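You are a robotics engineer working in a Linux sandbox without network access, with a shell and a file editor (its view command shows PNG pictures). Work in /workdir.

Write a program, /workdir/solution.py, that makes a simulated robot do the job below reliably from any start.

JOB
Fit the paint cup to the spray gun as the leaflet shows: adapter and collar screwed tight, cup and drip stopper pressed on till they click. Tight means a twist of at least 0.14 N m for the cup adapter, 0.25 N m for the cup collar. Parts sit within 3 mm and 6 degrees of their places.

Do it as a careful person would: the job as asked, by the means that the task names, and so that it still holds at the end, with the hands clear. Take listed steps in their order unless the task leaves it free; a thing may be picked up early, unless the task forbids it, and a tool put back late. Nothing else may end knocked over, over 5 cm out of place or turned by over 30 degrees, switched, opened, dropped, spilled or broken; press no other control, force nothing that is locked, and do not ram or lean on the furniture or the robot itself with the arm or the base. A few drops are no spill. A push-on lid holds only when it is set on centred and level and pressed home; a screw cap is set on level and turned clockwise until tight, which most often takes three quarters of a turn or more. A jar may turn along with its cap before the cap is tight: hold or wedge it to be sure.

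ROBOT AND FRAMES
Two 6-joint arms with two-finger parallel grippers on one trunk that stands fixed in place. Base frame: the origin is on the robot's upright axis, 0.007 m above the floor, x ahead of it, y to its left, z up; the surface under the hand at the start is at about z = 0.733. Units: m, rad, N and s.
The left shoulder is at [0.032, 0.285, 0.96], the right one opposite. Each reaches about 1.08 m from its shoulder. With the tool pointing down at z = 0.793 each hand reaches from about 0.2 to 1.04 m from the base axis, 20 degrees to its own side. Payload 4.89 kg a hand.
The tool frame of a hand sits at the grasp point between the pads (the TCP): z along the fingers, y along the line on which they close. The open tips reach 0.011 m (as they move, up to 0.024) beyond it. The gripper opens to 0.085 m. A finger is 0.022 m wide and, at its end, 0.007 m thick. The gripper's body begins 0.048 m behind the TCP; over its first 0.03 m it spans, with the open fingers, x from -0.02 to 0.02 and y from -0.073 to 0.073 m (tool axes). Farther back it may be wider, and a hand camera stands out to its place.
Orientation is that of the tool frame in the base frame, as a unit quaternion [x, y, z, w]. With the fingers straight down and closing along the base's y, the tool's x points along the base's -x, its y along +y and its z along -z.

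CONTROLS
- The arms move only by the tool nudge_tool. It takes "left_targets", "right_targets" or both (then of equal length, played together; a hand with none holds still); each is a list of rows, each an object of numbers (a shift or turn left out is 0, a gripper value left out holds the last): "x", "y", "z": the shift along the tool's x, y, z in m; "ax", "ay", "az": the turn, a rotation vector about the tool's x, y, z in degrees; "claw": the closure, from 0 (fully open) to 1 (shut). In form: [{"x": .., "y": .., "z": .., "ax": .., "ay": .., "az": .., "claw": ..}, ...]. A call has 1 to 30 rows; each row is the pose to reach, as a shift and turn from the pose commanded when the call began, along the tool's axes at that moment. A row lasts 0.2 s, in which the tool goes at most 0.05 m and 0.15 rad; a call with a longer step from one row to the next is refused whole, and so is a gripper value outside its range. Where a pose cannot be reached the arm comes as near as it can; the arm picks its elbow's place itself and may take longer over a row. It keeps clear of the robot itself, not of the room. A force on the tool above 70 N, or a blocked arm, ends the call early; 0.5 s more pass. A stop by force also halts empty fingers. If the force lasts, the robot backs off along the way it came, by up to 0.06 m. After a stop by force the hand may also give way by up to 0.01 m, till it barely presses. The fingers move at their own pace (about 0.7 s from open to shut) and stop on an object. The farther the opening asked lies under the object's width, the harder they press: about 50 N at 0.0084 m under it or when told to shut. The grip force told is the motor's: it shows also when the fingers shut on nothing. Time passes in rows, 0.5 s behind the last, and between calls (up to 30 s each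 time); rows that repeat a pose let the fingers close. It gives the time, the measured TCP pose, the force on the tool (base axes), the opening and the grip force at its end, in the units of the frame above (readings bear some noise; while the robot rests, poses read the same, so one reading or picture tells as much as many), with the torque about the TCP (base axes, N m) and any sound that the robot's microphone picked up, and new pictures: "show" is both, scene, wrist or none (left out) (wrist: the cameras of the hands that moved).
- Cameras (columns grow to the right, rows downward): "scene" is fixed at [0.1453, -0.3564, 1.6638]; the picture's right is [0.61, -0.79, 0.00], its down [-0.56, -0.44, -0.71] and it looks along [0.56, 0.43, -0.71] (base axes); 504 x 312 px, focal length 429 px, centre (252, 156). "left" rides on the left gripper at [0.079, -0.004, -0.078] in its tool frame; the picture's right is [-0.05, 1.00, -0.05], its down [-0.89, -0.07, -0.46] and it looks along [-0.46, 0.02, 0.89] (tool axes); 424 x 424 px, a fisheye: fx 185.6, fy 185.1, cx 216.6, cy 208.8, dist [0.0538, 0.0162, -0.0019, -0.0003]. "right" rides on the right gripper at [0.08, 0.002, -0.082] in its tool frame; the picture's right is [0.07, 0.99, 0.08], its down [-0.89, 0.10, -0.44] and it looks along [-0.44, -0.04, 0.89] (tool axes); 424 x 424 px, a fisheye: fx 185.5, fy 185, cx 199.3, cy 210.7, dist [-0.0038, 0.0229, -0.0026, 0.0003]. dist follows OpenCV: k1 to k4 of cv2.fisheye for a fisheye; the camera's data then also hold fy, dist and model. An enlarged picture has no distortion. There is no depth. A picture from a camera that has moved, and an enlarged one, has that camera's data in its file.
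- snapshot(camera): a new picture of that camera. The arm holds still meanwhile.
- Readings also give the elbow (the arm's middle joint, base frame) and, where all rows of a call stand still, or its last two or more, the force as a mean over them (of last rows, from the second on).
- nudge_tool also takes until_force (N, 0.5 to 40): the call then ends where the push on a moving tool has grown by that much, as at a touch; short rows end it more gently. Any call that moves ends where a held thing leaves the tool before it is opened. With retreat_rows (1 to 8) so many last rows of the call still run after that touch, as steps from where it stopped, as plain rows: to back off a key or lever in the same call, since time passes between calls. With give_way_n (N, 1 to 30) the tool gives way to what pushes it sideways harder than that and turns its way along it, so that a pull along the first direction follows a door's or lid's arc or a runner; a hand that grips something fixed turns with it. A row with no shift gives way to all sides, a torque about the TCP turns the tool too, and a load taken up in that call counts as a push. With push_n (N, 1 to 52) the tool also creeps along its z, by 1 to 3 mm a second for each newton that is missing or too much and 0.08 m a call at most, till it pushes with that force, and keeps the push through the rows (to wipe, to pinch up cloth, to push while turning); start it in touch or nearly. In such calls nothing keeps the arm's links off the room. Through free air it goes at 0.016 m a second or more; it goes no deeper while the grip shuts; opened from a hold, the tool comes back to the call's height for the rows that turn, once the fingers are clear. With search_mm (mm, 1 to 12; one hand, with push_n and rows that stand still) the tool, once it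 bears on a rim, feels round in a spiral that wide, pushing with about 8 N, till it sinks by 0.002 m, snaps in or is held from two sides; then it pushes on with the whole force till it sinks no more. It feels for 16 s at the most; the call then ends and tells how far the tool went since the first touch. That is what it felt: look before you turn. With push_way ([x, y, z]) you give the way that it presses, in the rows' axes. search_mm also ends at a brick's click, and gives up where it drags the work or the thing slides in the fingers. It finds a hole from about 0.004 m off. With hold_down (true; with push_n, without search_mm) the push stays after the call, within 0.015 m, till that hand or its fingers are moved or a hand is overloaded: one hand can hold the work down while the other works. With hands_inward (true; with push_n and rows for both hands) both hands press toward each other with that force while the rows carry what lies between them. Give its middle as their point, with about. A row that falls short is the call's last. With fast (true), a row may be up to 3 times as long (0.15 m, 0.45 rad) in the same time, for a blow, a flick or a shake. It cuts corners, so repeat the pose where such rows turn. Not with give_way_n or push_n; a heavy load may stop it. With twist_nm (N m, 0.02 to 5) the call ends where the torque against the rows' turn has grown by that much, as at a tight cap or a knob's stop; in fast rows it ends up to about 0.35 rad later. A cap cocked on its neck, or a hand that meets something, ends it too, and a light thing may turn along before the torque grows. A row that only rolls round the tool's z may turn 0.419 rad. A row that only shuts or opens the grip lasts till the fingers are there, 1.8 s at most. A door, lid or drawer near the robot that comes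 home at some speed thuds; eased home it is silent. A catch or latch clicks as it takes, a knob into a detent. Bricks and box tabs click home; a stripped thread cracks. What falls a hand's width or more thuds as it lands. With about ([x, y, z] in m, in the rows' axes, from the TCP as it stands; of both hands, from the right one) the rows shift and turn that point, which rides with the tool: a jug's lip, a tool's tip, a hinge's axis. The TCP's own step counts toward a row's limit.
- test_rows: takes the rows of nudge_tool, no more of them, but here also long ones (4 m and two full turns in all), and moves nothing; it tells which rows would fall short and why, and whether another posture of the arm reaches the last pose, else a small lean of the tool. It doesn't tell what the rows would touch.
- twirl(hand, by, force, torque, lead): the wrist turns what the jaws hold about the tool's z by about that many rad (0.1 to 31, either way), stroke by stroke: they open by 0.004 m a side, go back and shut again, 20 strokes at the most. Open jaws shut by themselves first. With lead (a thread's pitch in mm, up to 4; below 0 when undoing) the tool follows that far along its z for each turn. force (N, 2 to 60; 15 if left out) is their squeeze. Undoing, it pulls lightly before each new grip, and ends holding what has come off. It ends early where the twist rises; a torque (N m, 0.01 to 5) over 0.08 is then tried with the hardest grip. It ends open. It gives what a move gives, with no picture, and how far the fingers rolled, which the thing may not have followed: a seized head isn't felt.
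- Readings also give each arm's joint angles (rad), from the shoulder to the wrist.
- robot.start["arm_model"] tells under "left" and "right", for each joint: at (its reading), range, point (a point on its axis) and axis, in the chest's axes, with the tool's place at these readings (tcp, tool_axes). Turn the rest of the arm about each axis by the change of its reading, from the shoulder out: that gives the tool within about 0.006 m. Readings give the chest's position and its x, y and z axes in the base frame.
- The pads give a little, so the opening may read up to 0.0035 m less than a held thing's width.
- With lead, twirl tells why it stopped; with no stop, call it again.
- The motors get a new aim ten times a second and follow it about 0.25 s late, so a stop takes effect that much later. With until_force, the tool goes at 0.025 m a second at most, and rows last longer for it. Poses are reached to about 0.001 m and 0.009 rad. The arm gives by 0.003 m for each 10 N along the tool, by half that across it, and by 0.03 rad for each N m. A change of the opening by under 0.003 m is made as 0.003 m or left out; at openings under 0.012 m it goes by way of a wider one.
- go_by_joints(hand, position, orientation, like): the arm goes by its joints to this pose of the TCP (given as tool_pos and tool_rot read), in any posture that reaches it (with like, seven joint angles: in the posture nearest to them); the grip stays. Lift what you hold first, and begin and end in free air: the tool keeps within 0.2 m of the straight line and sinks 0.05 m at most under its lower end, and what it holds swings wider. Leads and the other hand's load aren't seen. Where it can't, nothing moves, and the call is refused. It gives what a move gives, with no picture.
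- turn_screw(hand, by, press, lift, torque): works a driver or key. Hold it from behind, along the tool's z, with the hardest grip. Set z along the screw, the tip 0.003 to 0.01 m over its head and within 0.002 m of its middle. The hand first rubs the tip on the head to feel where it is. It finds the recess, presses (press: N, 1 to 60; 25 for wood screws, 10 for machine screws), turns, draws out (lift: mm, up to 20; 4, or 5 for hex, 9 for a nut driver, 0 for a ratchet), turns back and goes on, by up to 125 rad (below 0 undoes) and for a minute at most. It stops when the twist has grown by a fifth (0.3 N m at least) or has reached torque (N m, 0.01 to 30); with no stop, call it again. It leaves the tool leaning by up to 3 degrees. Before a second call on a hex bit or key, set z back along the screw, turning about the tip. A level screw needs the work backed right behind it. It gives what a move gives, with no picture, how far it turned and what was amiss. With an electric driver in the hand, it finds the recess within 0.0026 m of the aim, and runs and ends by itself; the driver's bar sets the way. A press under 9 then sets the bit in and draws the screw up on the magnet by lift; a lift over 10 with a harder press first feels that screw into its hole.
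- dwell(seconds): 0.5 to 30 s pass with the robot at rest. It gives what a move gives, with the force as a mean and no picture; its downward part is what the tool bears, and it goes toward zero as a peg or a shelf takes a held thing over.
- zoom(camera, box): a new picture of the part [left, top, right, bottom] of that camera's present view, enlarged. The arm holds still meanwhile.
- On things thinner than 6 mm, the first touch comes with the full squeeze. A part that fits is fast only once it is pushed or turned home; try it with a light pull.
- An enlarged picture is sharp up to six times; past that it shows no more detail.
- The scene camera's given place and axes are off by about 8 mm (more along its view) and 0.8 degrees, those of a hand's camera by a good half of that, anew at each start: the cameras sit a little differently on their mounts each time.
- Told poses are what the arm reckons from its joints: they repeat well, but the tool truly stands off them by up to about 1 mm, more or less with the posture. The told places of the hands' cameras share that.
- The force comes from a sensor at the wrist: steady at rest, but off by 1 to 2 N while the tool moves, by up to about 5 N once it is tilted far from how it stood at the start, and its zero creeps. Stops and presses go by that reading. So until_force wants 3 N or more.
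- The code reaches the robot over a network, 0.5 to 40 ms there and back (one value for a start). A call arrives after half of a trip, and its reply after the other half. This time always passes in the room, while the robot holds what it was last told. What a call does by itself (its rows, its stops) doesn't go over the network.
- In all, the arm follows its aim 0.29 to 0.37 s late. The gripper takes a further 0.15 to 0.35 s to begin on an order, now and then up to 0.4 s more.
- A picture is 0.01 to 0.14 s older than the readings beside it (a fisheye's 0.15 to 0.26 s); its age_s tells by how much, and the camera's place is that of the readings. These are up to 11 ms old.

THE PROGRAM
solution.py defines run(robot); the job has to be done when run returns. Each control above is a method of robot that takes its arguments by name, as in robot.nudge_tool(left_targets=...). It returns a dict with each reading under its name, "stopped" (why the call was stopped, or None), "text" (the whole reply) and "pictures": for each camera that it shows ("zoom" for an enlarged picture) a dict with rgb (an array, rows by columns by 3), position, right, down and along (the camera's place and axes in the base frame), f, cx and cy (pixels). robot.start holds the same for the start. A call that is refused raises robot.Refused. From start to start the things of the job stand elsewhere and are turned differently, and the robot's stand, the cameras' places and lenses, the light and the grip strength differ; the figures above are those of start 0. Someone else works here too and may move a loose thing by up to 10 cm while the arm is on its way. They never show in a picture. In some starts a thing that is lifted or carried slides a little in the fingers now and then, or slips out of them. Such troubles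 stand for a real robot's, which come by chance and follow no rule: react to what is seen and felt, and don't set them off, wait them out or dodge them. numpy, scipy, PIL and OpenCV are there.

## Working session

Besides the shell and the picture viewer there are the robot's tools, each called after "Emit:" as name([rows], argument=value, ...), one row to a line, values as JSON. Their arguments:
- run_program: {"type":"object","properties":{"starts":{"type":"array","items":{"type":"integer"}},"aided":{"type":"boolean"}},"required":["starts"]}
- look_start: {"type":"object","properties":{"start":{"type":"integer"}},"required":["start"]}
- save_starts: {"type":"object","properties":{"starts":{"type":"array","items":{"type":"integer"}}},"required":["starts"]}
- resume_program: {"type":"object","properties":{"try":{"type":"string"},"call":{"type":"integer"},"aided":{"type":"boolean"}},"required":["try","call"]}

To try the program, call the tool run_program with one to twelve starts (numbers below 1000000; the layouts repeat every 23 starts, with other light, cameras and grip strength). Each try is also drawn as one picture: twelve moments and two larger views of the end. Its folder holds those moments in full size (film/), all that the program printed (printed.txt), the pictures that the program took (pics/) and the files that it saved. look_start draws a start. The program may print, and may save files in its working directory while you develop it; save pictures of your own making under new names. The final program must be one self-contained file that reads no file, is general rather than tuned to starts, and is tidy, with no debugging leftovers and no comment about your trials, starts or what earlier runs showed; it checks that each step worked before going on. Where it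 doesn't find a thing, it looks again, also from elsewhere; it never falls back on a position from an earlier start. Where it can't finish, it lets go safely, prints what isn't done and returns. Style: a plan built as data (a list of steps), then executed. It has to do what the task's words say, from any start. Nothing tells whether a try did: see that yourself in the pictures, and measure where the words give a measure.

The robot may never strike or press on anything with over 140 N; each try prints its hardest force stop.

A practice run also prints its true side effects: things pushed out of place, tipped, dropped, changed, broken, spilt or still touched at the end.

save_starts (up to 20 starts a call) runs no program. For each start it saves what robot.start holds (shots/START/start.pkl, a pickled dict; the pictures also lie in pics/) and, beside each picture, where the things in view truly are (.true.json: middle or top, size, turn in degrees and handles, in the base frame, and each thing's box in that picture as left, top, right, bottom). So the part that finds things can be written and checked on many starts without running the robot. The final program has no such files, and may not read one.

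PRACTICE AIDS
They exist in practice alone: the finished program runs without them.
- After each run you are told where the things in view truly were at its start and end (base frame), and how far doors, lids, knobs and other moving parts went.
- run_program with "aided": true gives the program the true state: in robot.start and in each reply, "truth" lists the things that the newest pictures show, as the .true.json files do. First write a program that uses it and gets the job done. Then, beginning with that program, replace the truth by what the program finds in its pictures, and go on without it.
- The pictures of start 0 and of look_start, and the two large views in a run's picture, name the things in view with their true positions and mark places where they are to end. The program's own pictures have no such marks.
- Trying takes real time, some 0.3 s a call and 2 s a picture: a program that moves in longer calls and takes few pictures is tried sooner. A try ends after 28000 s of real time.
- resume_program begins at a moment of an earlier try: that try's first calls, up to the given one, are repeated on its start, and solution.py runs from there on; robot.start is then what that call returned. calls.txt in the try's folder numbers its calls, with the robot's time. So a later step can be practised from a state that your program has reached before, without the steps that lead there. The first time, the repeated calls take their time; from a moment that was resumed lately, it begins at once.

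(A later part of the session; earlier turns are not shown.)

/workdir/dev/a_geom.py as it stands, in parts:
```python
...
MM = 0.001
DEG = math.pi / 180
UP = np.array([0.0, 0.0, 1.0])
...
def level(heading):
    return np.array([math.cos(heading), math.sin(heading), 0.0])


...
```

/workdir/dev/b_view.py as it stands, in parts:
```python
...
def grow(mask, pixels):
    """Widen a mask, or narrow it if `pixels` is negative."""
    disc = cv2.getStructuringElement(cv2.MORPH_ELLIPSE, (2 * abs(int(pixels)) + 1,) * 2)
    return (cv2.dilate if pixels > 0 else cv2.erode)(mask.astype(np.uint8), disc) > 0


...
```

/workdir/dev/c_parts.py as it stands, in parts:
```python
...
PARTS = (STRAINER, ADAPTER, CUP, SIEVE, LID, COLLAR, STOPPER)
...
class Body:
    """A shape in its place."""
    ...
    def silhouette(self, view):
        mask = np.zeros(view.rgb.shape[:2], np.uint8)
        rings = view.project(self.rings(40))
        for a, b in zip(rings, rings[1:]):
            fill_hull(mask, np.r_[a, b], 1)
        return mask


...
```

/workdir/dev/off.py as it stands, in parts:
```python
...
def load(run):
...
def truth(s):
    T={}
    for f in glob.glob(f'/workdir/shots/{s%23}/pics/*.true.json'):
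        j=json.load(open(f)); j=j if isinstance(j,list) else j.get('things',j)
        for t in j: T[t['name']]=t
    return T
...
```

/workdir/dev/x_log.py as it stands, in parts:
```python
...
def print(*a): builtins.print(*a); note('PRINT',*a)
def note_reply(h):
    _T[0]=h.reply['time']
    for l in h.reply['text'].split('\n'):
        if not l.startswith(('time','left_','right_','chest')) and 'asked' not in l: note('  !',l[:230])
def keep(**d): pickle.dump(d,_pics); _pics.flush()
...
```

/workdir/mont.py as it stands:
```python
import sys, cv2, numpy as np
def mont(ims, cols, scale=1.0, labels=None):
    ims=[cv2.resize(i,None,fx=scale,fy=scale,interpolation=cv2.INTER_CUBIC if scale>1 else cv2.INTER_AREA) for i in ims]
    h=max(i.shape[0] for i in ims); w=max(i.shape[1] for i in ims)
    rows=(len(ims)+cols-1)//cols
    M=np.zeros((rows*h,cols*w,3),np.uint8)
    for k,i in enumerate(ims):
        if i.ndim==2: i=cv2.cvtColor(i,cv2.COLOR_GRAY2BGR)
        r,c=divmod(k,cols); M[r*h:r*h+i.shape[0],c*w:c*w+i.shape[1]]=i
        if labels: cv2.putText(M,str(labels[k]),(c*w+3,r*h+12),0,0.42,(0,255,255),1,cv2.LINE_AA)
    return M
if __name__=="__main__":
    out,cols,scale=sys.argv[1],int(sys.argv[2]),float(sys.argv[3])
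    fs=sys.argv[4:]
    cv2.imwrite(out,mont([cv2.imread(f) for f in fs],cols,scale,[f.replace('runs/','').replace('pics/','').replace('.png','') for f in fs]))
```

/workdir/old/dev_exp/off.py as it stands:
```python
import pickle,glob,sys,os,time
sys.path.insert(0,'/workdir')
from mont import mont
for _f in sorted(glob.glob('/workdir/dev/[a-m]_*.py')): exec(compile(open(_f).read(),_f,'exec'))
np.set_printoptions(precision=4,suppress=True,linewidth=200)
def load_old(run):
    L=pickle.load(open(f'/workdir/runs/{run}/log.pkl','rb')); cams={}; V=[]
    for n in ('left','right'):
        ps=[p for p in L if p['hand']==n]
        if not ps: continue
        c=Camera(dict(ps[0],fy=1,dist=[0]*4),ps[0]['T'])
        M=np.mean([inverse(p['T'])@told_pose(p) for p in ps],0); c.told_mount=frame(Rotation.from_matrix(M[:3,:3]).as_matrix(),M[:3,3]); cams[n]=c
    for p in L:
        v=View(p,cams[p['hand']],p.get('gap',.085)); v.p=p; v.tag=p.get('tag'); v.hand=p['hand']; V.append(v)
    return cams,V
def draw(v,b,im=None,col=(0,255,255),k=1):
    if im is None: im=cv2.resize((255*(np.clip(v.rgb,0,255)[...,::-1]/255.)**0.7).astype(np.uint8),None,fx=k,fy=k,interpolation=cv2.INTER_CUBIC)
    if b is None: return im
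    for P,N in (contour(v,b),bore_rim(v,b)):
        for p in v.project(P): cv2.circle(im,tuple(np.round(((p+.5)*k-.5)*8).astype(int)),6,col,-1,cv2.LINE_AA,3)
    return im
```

View /workdir/tmp/a.png

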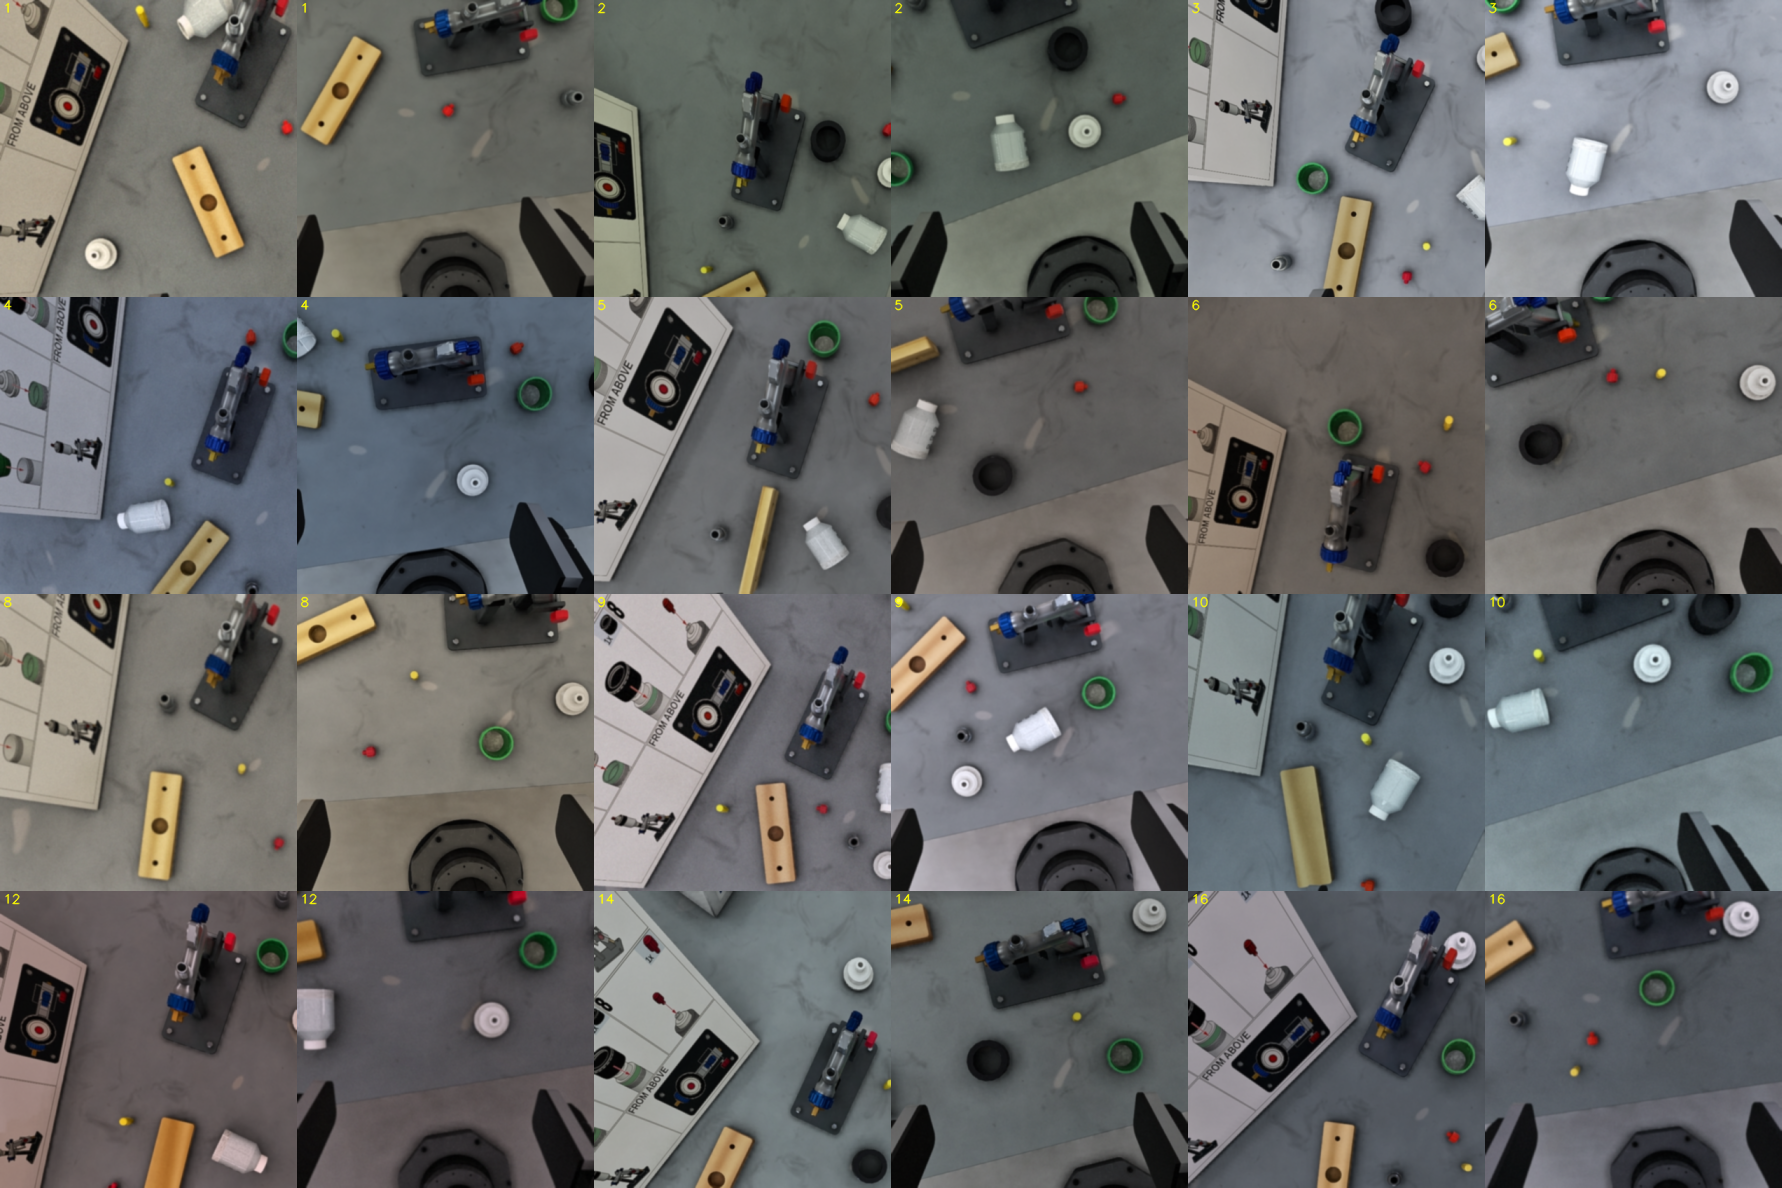

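```bash
cd /workdir && sed -i "s/and 'asked' not in l:/and 'asked' not in l and 'allow a turn' not in l:/" dev/x_log.py && cat >> dev/off.py <<'EOF'
def true_bodies(s,z):
    T=truth(s); B={}; k=SIZES.get(s%23,1)
    for sh in PARTS:
        if sh.name not in T: continue
        t=T[sh.name]; c=np.array(t['centre'])
        if t['tilt']<45: B[sh]=Body(sh,np.r_[c[:2],z],UP,k)
        else:
            ax=level(t['yaw']*DEG); B[sh]=Body(sh,np.r_[c[:2],z+sh.radius*k*MM]-ax*sh.height*k*MM/2,ax,k)
    return B
SIZES={s:max(truth(s)['paint cup']['size'])/.0751 for s in range(19) if 'paint cup' in truth(s)}
def bench_of(run): return np.mean([float(l.split(' z ')[1].split()[0]) for l in open(f'/workdir/runs/{run}/log.txt') if ' cal ' in l][1::2])
EOF
cat > tmp/t.py <<'EOF'
exec(open('dev/off.py').read())
R={sh:[] for sh in PARTS}
for s in (1,2,3,4,5,6,8,9,10,12,14,16):
    cams,V,F=load(f'024_start{s}'); z=bench_of(f'024_start{s}'); B=true_bodies(s,z)
    for h in cams:
        C=[v for v in V if v.hand==h and v.tag=='run'][::2]; med=np.array([np.median(v.rgb.reshape(-1,3),0) for v in C]); ref=np.median(med,0)
        S=[v for v in V if v.hand==h and v.tag=='survey']
        if h=='left' and s<7: print(s,ref.round(),(med/ref)[:,1].round(2),np.array([np.median(v.rgb[...,1])/ref[1] for v in S]).round(2))
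        for v in S:
            for sh,b in B.items():
                m=grow(b.silhouette(v),-1)
                if m.sum()>20: R[sh].append(np.r_[np.median(v.rgb[m],0)/ref,np.percentile((v.rgb[m]/ref).mean(-1),[5,25,95])])
for sh in PARTS: print(sh.name,*np.percentile(R[sh],[10,50,90],axis=0).round(2))
EOF
python3 tmp/t.py
```

```text
1 [132. 132. 123.] [1.03 1.01 0.92 0.99 0.96 1.05] [0.88 0.92 0.97 1.12 1.01 1.08]
2 [ 94. 103.  94.] [0.98 0.93 0.98 1.09 1.02 1.09] [0.95 0.96 1.06 1.   1.06 1.09]
3 [138. 143. 150.] [1.1  0.97 1.02 1.   1.   0.96] [0.95 0.99 0.86 0.99 0.95 1.08]
4 [ 95. 106. 123.] [1.1  0.95 0.94 1.03 1.02 0.98] [1.04 1.02 1.04 1.05 1.08 1.06]
5 [106. 108. 110.] [0.97 0.92 1.03 1.03 0.95 1.03] [0.91 0.95 1.03 0.96 1.07 1.08]
6 [99. 92. 86.] [0.91 1.   0.99 1.04 1.   1.1 ] [1.09 1.   1.12 1.12 1.24 1.24]
inlet strainer [1.17 1.   0.33 0.49 0.66 1.25] [1.59 1.39 0.48 0.67 0.84 1.5 ] [2.07 1.82 0.69 0.88 1.23 1.85]
cup adapter [0.45 0.45 0.47 0.03 0.34 0.74] [0.55 0.55 0.55 0.07 0.42 0.93] [0.67 0.67 0.68 0.2  0.52 1.22]
paint cup [1.37 1.37 1.32 0.73 1.1  1.55] [1.72 1.69 1.66 1.09 1.5  1.92] [2.05 2.04 1.98 1.26 1.75 2.3 ]
cup sieve [0.3  0.6  0.37 0.18 0.26 0.78] [0.5  0.73 0.55 0.23 0.36 0.89] [0.65 0.88 0.66 0.33 0.45 1.03]
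cup lid [1.37 1.33 1.26 1.04 1.24 1.43] [1.84 1.77 1.7  1.31 1.62 1.96] [2.26 2.14 2.07 1.59 1.93 2.4 ]
cup collar [0.17 0.18 0.19 0.04 0.12 0.26] [0.24 0.23 0.25 0.1  0.17 0.33] [0.3  0.31 0.32 0.15 0.24 0.4 ]
drip stopper [1.   0.21 0.19 0.32 0.45 0.64] [1.3  0.32 0.31 0.44 0.59 0.8 ] [1.64 0.39 0.43 0.57 0.7  0.96]
```

```bash
cd /workdir && ls -la . dev tmp && cat dev/a_geom.py
```

```text
.:
total 92
drwxr-xr-x  9 agent agent  4096 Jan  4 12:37 .
drwxr-xr-x 22 root  root   4096 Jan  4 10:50 ..
drwxr-xr-x  2 agent agent  4096 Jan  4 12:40 dev
-rw-r--r--  1 agent agent    48 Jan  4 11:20 mkexp.sh
-rw-r--r--  1 agent agent   862 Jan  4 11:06 mont.py
drwxr-xr-x  3 agent agent  4096 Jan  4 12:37 old
drwxr-xr-x  2 agent agent  4096 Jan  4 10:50 pics
drwxr-xr-x 40 agent agent  4096 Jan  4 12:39 runs
drwxr-xr-x 22 agent agent  4096 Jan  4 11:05 shots
-rw-r--r--  1 agent agent   563 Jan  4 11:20 show.py
-rw-r--r--  1 agent agent 40986 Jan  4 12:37 solution.py
drwxr-xr-x  3 agent agent  4096 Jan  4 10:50 start0
drwxr-xr-x  2 agent agent  4096 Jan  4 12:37 tmp

dev:
total 80
drwxr-xr-x 2 agent agent  4096 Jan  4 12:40 .
drwxr-xr-x 9 agent agent  4096 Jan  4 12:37 ..
-rw-r--r-- 1 agent agent  6038 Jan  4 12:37 a_geom.py
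-rw-r--r-- 1 agent agent 12309 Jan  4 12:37 b_view.py
-rw-r--r-- 1 agent agent  3270 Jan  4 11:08 base.py
-rw-r--r-- 1 agent agent  9273 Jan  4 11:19 c_parts.py
-rw-r--r-- 1 agent agent  5988 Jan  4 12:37 d_hand.py
-rw-r--r-- 1 agent agent  3066 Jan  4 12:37 e_room.py
-rw-r--r-- 1 agent agent  2477 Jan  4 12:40 off.py
-rw-r--r-- 1 agent agent  3261 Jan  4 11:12 x_collect.py
-rw-r--r-- 1 agent agent  4584 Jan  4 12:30 x_exp.py
-rw-r--r-- 1 agent agent  2027 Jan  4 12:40 x_log.py

tmp:
total 9004
drwxr-xr-x 2 agent agent    4096 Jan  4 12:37 .
drwxr-xr-x 9 agent agent    4096 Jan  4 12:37 ..
-rw-r--r-- 1 agent agent 2655057 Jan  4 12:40 a.png
-rw-r--r-- 1 agent agent 2260839 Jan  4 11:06 b.png
-rw-r--r-- 1 agent agent 4229389 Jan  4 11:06 c.png
-rw-r--r-- 1 agent agent     510 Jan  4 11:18 cal0.pkl
-rw-r--r-- 1 agent agent     510 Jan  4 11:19 cal23.pkl
-rw-r--r-- 1 agent agent     510 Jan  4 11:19 cal7.pkl
-rw-r--r-- 1 agent agent    2313 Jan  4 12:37 collect.py
-rw-r--r-- 1 agent agent    1665 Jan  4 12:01 guns.py
-rw-r--r-- 1 agent agent   25226 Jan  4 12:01 layouts.pkl
-rw-r--r-- 1 agent agent    1918 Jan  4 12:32 r.py
-rw-r--r-- 1 agent agent     846 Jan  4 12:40 t.py
-rw-r--r-- 1 agent agent    1022 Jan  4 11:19 t2.py
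import functools
import math
from dataclasses import dataclass

import cv2
import numpy as np
from scipy.optimize import least_squares
from scipy.spatial import cKDTree
from scipy.spatial.distance import cdist
from scipy.spatial.transform import Rotation

MM = 0.001
DEG = math.pi / 180
UP = np.array([0.0, 0.0, 1.0])


class Setback(Exception):
    """A step did not work this time; it may be tried again."""


# ---------------------------------------------------------------- geometry

def norm(v):
    return np.linalg.norm(v, axis=-1)


def unit(v):
    v = np.asarray(v, float)
    return v / (norm(v)[..., None] + 1e-12)


def level(heading):
    return np.array([math.cos(heading), math.sin(heading), 0.0])


def angle(a, b):
    return math.acos(np.clip(unit(a) @ unit(b), -1, 1))


def rotation(vector):
    return Rotation.from_rotvec(vector).as_matrix()


def frame(axes=np.eye(3), origin=(0, 0, 0)):
    pose = np.eye(4)
    pose[:3, :3], pose[:3, 3] = axes, origin
    return pose


def inverse(pose):
    return frame(pose[:3, :3].T, -pose[:3, :3].T @ pose[:3, 3])


def apply(pose, points):
    return np.asarray(points) @ pose[:3, :3].T + pose[:3, 3]


def shifted(pose, shift):
    return frame(pose[:3, :3], pose[:3, 3] + shift)


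def turned(pose, vector, about):
    turn = rotation(vector)
    return frame(turn, about - turn @ about) @ pose


def turn_between(a, b):
    return Rotation.from_matrix(a[:3, :3].T @ b[:3, :3]).as_rotvec()


def axis_frame(origin, axis):
    """A frame with z along the axis and y level."""
    z = unit(axis)
    y = unit(np.cross(UP, z)) if abs(z[2]) < 0.98 else unit(np.cross(z, [1.0, 0, 0]))
    return frame(np.column_stack([np.cross(y, z), y, z]), origin)


def attitude(heading, lean):
    """Tool axes with the camera toward `heading` and the fingers leaning that way from straight down."""
    out = level(heading)
    x, z = math.cos(lean) * out + math.sin(lean) * UP, math.sin(lean) * out - math.cos(lean) * UP
    return np.column_stack([x, np.cross(z, x), z])


def straight(a, b, step, turn_step=0.12):
    """Evenly spaced poses after a, up to b."""
    turn, shift = turn_between(a, b), b[:3, 3] - a[:3, 3]
    count = max(1, math.ceil(norm(shift) / step), math.ceil(norm(turn) / turn_step))
    return [frame(a[:3, :3] @ rotation(turn * t), a[:3, 3] + shift * t) for t in np.arange(1, count + 1) / count]


def meeting_point(origins, ways):
    """The point nearest to all rays."""
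    across = np.eye(3) - ways[:, :, None] * ways[:, None, :]
    return np.linalg.lstsq(across.sum(0), np.einsum("nij,nj->i", across, origins), rcond=None)[0]


class Arm:
    """Closed-form kinematics of one arm, with the elbow up and the wrist as at the start."""

    def __init__(self, start, name):
        model = start["arm_model"][name]
        point, axis = np.array(model["point"]), np.array(model["axis"])
        self.side = 1 if name == "left" else -1
        self.base = point[0] + start["chest position"]
        self.upper = norm(np.cross(point[3] - point[1], axis[1]))
        self.fore = norm(np.cross(point[4] - point[3], axis[1]))
        self.offset = (point[5] - point[0]) @ axis[1]
        self.link = abs((point[6] - point[5]) @ axis[5])
        self.tool = abs((model["tcp"] - point[5]) @ axis[6])
        self.low, self.high = np.array(model["range"])[[0, 1, 3, 4, 5, 6]].T + [[0.04], [-0.04]]
        self.low[2], self.low[4], self.high[4] = 0.2, 0.4, math.pi - 0.4  # clear of singular postures

    def bearing(self, point):
        return math.atan2(point[1] - self.base[1], point[0] - self.base[0])

    def chain(self, q):
        """The tool's pose, and the corners of the arm from the elbow to the wrist."""
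        out = level(-self.side * q[0])
        across = np.array([-out[1], out[0], 0])
        elbow = self.base + self.upper * (math.sin(q[1]) * out + math.cos(q[1]) * UP)
        first = elbow + self.fore * (math.sin(q[1] + q[2]) * out + math.cos(q[1] + q[2]) * UP)
        second = first + self.offset * across
        pitch = q[1] + q[2] - q[3]
        link = math.cos(pitch) * out - math.sin(pitch) * UP
        under = -math.sin(pitch) * out - math.cos(pitch) * UP
        wrist = second + self.link * link
        z = math.sin(q[4]) * under - self.side * math.cos(q[4]) * across
        aside = math.sin(q[4]) * across + self.side * math.cos(q[4]) * under
        cos, sin = math.cos(q[5]), -self.side * math.sin(q[5])
        axes = np.column_stack([sin * aside - cos * link, cos * aside + sin * link, z])
        return frame(axes, wrist + self.tool * z), np.array([elbow, first, second, wrist])

    def joints(self, pose):
        """The joint angles for a tool pose, or None if it is out of reach."""
        x, z = pose[:3, 0], pose[:3, 2]
        wrist = pose[:3, 3] - self.tool * z - self.base
        radius = math.hypot(wrist[0], wrist[1])
        if radius < 0.25:
            return None
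        heading = math.atan2(wrist[1], wrist[0]) - math.asin(self.offset / radius)
        out = level(heading)
        across = np.array([-out[1], out[0], 0])
        bend = math.acos(max(-1, min(1, -self.side * (z @ across))))
        pitch = math.atan2(-z @ out, -z[2])
        link = math.cos(pitch) * out - math.sin(pitch) * UP
        under = -math.sin(pitch) * out - math.cos(pitch) * UP
        first = wrist - self.link * link
        far, high = first @ out, first[2]
        cos = (far ** 2 + high ** 2 - self.upper ** 2 - self.fore ** 2) / (2 * self.upper * self.fore)
        if abs(cos) > 1:
            return None
        elbow = math.acos(cos)
        lift = math.atan2(far, high) - math.atan2(self.fore * math.sin(elbow), self.upper + self.fore * cos)
        aside = math.sin(bend) * across + self.side * math.cos(bend) * under
        roll = -self.side * math.atan2(x @ aside, -x @ link)
        q = np.array([-self.side * heading, lift, elbow, lift + elbow - pitch, bend, roll])
        return q if self.slack(q) >= 0 else None

    def slack(self, q):
        return min((q - self.low).min(), (self.high - q).min())
```

```bash
cd /workdir && cat dev/b_view.py
```

```text
# ---------------------------------------------------------------- pictures

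def tip_reach(gap):
    """How far the finger tips stand beyond the TCP; they swing on parallel links."""
    return math.sqrt(0.05715 ** 2 - (gap / 2 - 0.005) ** 2) - 0.0329


def gripper_blocks(gap):
    """Corner points of convex blocks that cover the gripper, in the tool frame."""
    tip, half = tip_reach(gap), gap / 2
    outlines = [(0.011, [(y, z) for y in (half, half + 0.0075) for z in (tip - 0.002, tip - 0.038)]),
                (0.007, [(half, tip), (half + 0.008, tip), (half + 0.015, tip - 0.016), (half + 0.02, tip - 0.04),
                         (half, tip - 0.04)]),
                (0.02, [(half + 0.002, tip - 0.04), (half + 0.034, tip - 0.04), (0.075, -0.07), (0.007, -0.09)])]
    blocks = [np.array([(x, side * y, z) for y, z in outline for x in (-width, width)])
              for width, outline in outlines for side in (-1, 1)]
    body = [(x * s, y, z) for x, z in ((0.018, -0.052), (0.038, -0.074), (0.038, -0.09)) for s in (-1, 1)
            for y in (-0.04, 0.04)]
    return blocks + [np.array(body)]


def sample(image, pixels):
    pixels = np.asarray(pixels, np.float32)
    return cv2.remap(image, pixels[..., 0], pixels[..., 1], cv2.INTER_LINEAR)


def fill_hull(mask, pixels, value):
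    hull = cv2.convexHull(np.round(np.clip(pixels, -5000, 5000) * 8).astype(np.int32))
    cv2.fillConvexPoly(mask, hull, value, shift=3)


def grow(mask, pixels):
    """Widen a mask, or narrow it if `pixels` is negative."""
    disc = cv2.getStructuringElement(cv2.MORPH_ELLIPSE, (2 * abs(int(pixels)) + 1,) * 2)
    return (cv2.dilate if pixels > 0 else cv2.erode)(mask.astype(np.uint8), disc) > 0


def told_pose(picture):
    axes = np.column_stack([picture["right"], picture["down"], picture["along"]])
    return frame(Rotation.from_matrix(axes).as_matrix(), picture["position"])


class Camera:
    """A hand's fisheye camera: its lens, its told mount and the correction found for that mount."""

    def __init__(self, picture, tool):
        self.focal = np.array([picture["f"], picture["fy"]])
        self.centre = np.array([picture["cx"], picture["cy"]])
        self.dist = picture["dist"]
        self.size = picture["rgb"].shape[0]
        self.told_mount = inverse(tool) @ told_pose(picture)
        self.correction = np.eye(4)

    @property
    def mount(self):
        return self.told_mount @ self.correction

    def box(self, point, radius):
        """The box in the fisheye picture round a ball given in the tool frame."""
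        point = apply(inverse(self.mount), point)
        off = math.atan2(norm(point[:2]), point[2])
        bent = off * (1 + sum(k * off ** (2 * i + 2) for i, k in enumerate(self.dist)))
        half = max(self.size / 14, self.focal[0] * math.atan2(radius, norm(point)))
        middle = np.clip(self.centre + self.focal * bent * unit(point[:2]), half, self.size - half)
        return [float(v) for v in (*(middle - half), *(middle + half))]


class View:
    """An enlarged, distortion-free picture from a hand's camera."""

    def __init__(self, picture, camera, gap):
        self.camera, self.gap, self.told = camera, gap, told_pose(picture)
        self.focal, self.centre = picture["f"], np.array([picture["cx"], picture["cy"]]) - 0.5
        self.rgb = cv2.GaussianBlur(np.asarray(picture["rgb"], np.float32), (0, 0), 0.8)
        self.tool = self.told @ inverse(camera.told_mount)

    @property
    def pose(self):
        return self.told @ self.camera.correction

    @property
    def eye(self):
        return self.pose[:3, 3]

    def project(self, points):
        local = apply(inverse(self.pose), points)
        return self.centre + self.focal * local[..., :2] / np.maximum(local[..., 2:], 0.002)

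    def rays(self, pixels):
        flat = (np.asarray(pixels, float) - self.centre) / self.focal
        return unit(np.concatenate([flat, np.ones_like(flat[..., :1])], -1) @ self.pose[:3, :3].T)

    def at_height(self, pixels, height):
        ways = self.rays(pixels)
        return self.eye + ways * (height - self.eye[2]) / np.minimum(ways[..., 2:], -0.01)

    def pixels_per_metre(self, point):
        return self.focal / max(apply(inverse(self.pose), point)[2], 0.01)

    def unhidden(self, margin=4):
        """1 where the picture is not covered by the gripper."""
        mask = np.zeros(self.rgb.shape[:2], np.uint8)
        for block in gripper_blocks(self.gap):
            fill_hull(mask, self.project(apply(self.tool, block)), 1)
        return (~grow(mask, margin)).astype(np.float32)

    def from_above(self, grid):
        """The picture laid onto a grid of points, and where that is valid."""
        pixels = self.project(grid)
        return sample(self.rgb, pixels), sample(self.unhidden(8), pixels) > 0.99


def plane_grid(middle, half_sides, step):
    x, y = (np.arange(-half, half, step) for half in half_sides)
    return middle + np.stack([*np.meshgrid(x, y), np.zeros((len(y), len(x)))], -1)


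# ---------------------------------------------------------------- calibration

def bench_texture(view, grid):
    """The scuffs of the bare bench as seen from above, and where the bench is bare."""
    rgb, valid = view.from_above(grid)
    log = np.log(cv2.GaussianBlur(rgb, (0, 0), 1.3) + 5)
    log -= np.median(log[valid], axis=0)
    grey = log.mean(-1)
    bare = grow(valid & (abs(grey) < 0.4) & (np.ptp(log, axis=-1) < 0.25), -8).astype(np.float32)
    smooth = cv2.GaussianBlur(grey * bare, (0, 0), 6) / (cv2.GaussianBlur(bare, (0, 0), 6) + 1e-3)
    return (grey - smooth) * bare, bare


def peak_offset(before, at, after):
    return 0.5 * (after - before) / np.maximum(2 * at - before - after, 1e-9)


def track_marks(views, spot, search):
    """Pixels (mark, view, 2) of the bench's marks round a spot; NaN where a mark was not found."""
    half = 22
    grid = plane_grid(spot, (0.16, 0.16), 0.6 * MM)
    maps = [bench_texture(view, grid) for view in views]
    tracks = []
    for first in range(0, len(views), 2):
        texture, bare = maps[first]
        allowed = np.zeros(bare.shape, np.uint8)
        edge = half + search + 1
        allowed[edge:-edge, edge:-edge] = grow(bare, -half)[edge:-edge, edge:-edge]
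        corners = cv2.goodFeaturesToTrack(texture, 40, 0.01, 18, mask=allowed, blockSize=21)
        for x, y in [] if corners is None else corners[:, 0].astype(int):
            patch = texture[y - half:y + half + 1, x - half:x + half + 1]
            track = np.full((len(views), 2), np.nan)
            for i, (other, other_bare) in enumerate(maps):
                score = cv2.matchTemplate(other[y - edge + 1:y + edge, x - edge + 1:x + edge], patch,
                                          cv2.TM_CCOEFF_NORMED)
                _, best, _, (u, v) = cv2.minMaxLoc(score)
                if best > 0.65 and 0 < min(u, v) and max(u, v) < 2 * search and other_bare[y, x]:
                    fine = [peak_offset(*score[v, u - 1:u + 2]), peak_offset(*score[v - 1:v + 2, u]), 0]
                    track[i] = views[i].project(grid[y + v - search, x + u - search] + 0.6 * MM * np.array(fine))
            if np.isfinite(track[:, 0]).sum() >= 3:
                tracks.append(track)
    return np.array(tracks)


def find_edges(image, pixels, normals, reach):
    """Along each normal, the offset at which the image falls most steeply, and that fall."""
    stride = max(1.0, reach / 12)
    offsets = stride * np.arange(-math.ceil(reach / stride) - 2, math.ceil(reach / stride) + 3)
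    along = normals[:, ::-1] * [1, -1]
    lines = np.mean([sample(image, (pixels + k * along)[:, None] + normals[:, None] * offsets[:, None])
                     for k in (-1.5, 0, 1.5)], axis=0)
    fall = lines[:, :-2] - lines[:, 2:]
    best = 1 + np.argmax(fall[:, 1:-1] * (1 - 0.5 * (offsets[2:-2] / offsets[-1]) ** 2), axis=1)
    before, at, after = (fall[np.arange(len(best)), best + k] for k in (-1, 0, 1))
    return offsets[best + 1] + stride * np.clip(peak_offset(before, at, after), -1, 1), at


def image_normals(view, points, tangents):
    along = unit(view.project(points + 0.2 * MM * tangents) - view.project(points))
    return along[:, ::-1] * [1, -1]



def pad_edges(view, side):
    """Points on the edges of one open finger's pad (base frame), with the pixels and normals where they show."""
    tip, face = tip_reach(view.gap), view.gap / 2
    rows = [((x, face, tip), (1, 0, 0), (0, 0, 1)) for x in np.linspace(-0.006, 0.006, 12)]
    for z in tip - np.linspace(0.008, 0.032, 10):  # a point, the edge's way, and the way to its brighter side
        rows += [((-0.011, face, z), (0, 0, 1), (-1, 0, 0)), ((0.011, face + 0.00145, z), (0, 0, 1), (0, 1, 0))]
    points, tangents, brighter = np.moveaxis(np.array(rows) * [1, side, 1] @ view.tool[:3, :3].T, 1, 0)
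    points = points + view.tool[:3, 3]
    normals = image_normals(view, points, tangents)
    normals *= np.sign(((view.project(points + MM * brighter) - view.project(points)) * normals).sum(1))[:, None]
    grey = view.rgb.mean(-1)
    log = np.log(cv2.GaussianBlur(grey, (0, 0), 1.5) + 4)
    shifts = np.mgrid[-14:14:0.7, -14:14:0.7, -25:25:1.5].reshape(3, -1).T * MM @ view.pose[:3, :3].T
    scores = []
    for some in np.array_split(shifts, 8):
        pixels = view.project(points + some[:, None])
        dark, bright = sample(log, pixels - 3 * normals), sample(log, pixels + 3 * normals)
        scores.append((np.clip(bright - dark, -0.6, 0.6) * (np.minimum(dark, bright) > 1.3)).mean(1))
    return points, normals, shifts, np.concatenate(scores)


def measure_pads(view):
    """Find both pads in a view of the open fingers: their edge points, with pixels and normals."""
    sides = [pad_edges(view, side) for side in (-1, 1)]
    points, normals = (np.concatenate([side[i] for side in sides]) for i in (0, 1))
    score = (sides[0][3] + sides[1][3]) / 2
    pixels = view.project(points + sides[0][2][np.argmax(score)])
    offsets, fall = find_edges(-view.rgb.mean(-1), pixels, normals, 4)
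    note('   pad score', score.max(), (fall > 4).mean())  #DBG
    return [a[fall > 4] for a in (points, pixels + offsets[:, None] * normals, normals)]


def calibrate(camera, views, pad_views, spot):
    """Correct the camera's mount so that it sees the pads in place and all views agree on the bench's marks.

    Gives the bench's height."""
    spot, guess = np.array(spot), np.zeros(6)
    pads = [(view, *measure_pads(view)) for view in pad_views]

    def pad_misses(values):
        camera.correction = frame(rotation(values[:3] * 0.006), values[3:] * 0.006)
        misses = [((view.project(points) - pixels) * normals).sum(1) for view, points, pixels, normals in pads]
        return np.r_[np.concatenate(misses) / 0.25, values]

    guess = least_squares(pad_misses, guess, loss="soft_l1").x
    note('   pads', (guess[:3]*.006/DEG).round(2), (guess[3:]*6).round(2), np.median(abs(pad_misses(guess)))*.25)  #DBG
    for search in (40, 8):
        tracks = track_marks(views, spot, search)
        if len(tracks) < 8:
            raise Setback("too few marks on the bench to calibrate a camera")
        found = np.isfinite(tracks[..., 0])
        tracks = np.nan_to_num(tracks)

        def intersect():
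            eyes = np.array([view.eye for view in views])
            ways = np.stack([view.rays(tracks[:, i]) for i, view in enumerate(views)], 1)
            across = (np.eye(3) - ways[..., None] * ways[..., None, :]) * found[..., None, None]
            marks = np.linalg.solve(across.sum(1), (across @ eyes[..., None]).sum(1))[..., 0]
            return marks, (across @ unit(marks[:, None] - eyes)[..., None])[..., 0] / 0.0015

        guess = least_squares(lambda v: np.r_[pad_misses(v), intersect()[1][found].ravel()], guess, loss="soft_l1").x
        pad_misses(guess)
        marks, misses = intersect()
        good = norm(misses).max(1) < 2.5
        if good.sum() < 6:
            raise Setback("the views of the bench do not agree")
        spot[2] = np.median(marks[good, 2])
        note('   cal', len(tracks), good.sum(), found.sum(0), 'med', round(np.median(norm(misses)[found])*.5,3), (guess[:3]*.006/DEG).round(2), (guess[3:]*6).round(2), 'z', spot[2].round(5), np.std(marks[good,2]).round(5), np.median(abs(pad_misses(guess)))*.25)  #DBG
    return spot[2]
```

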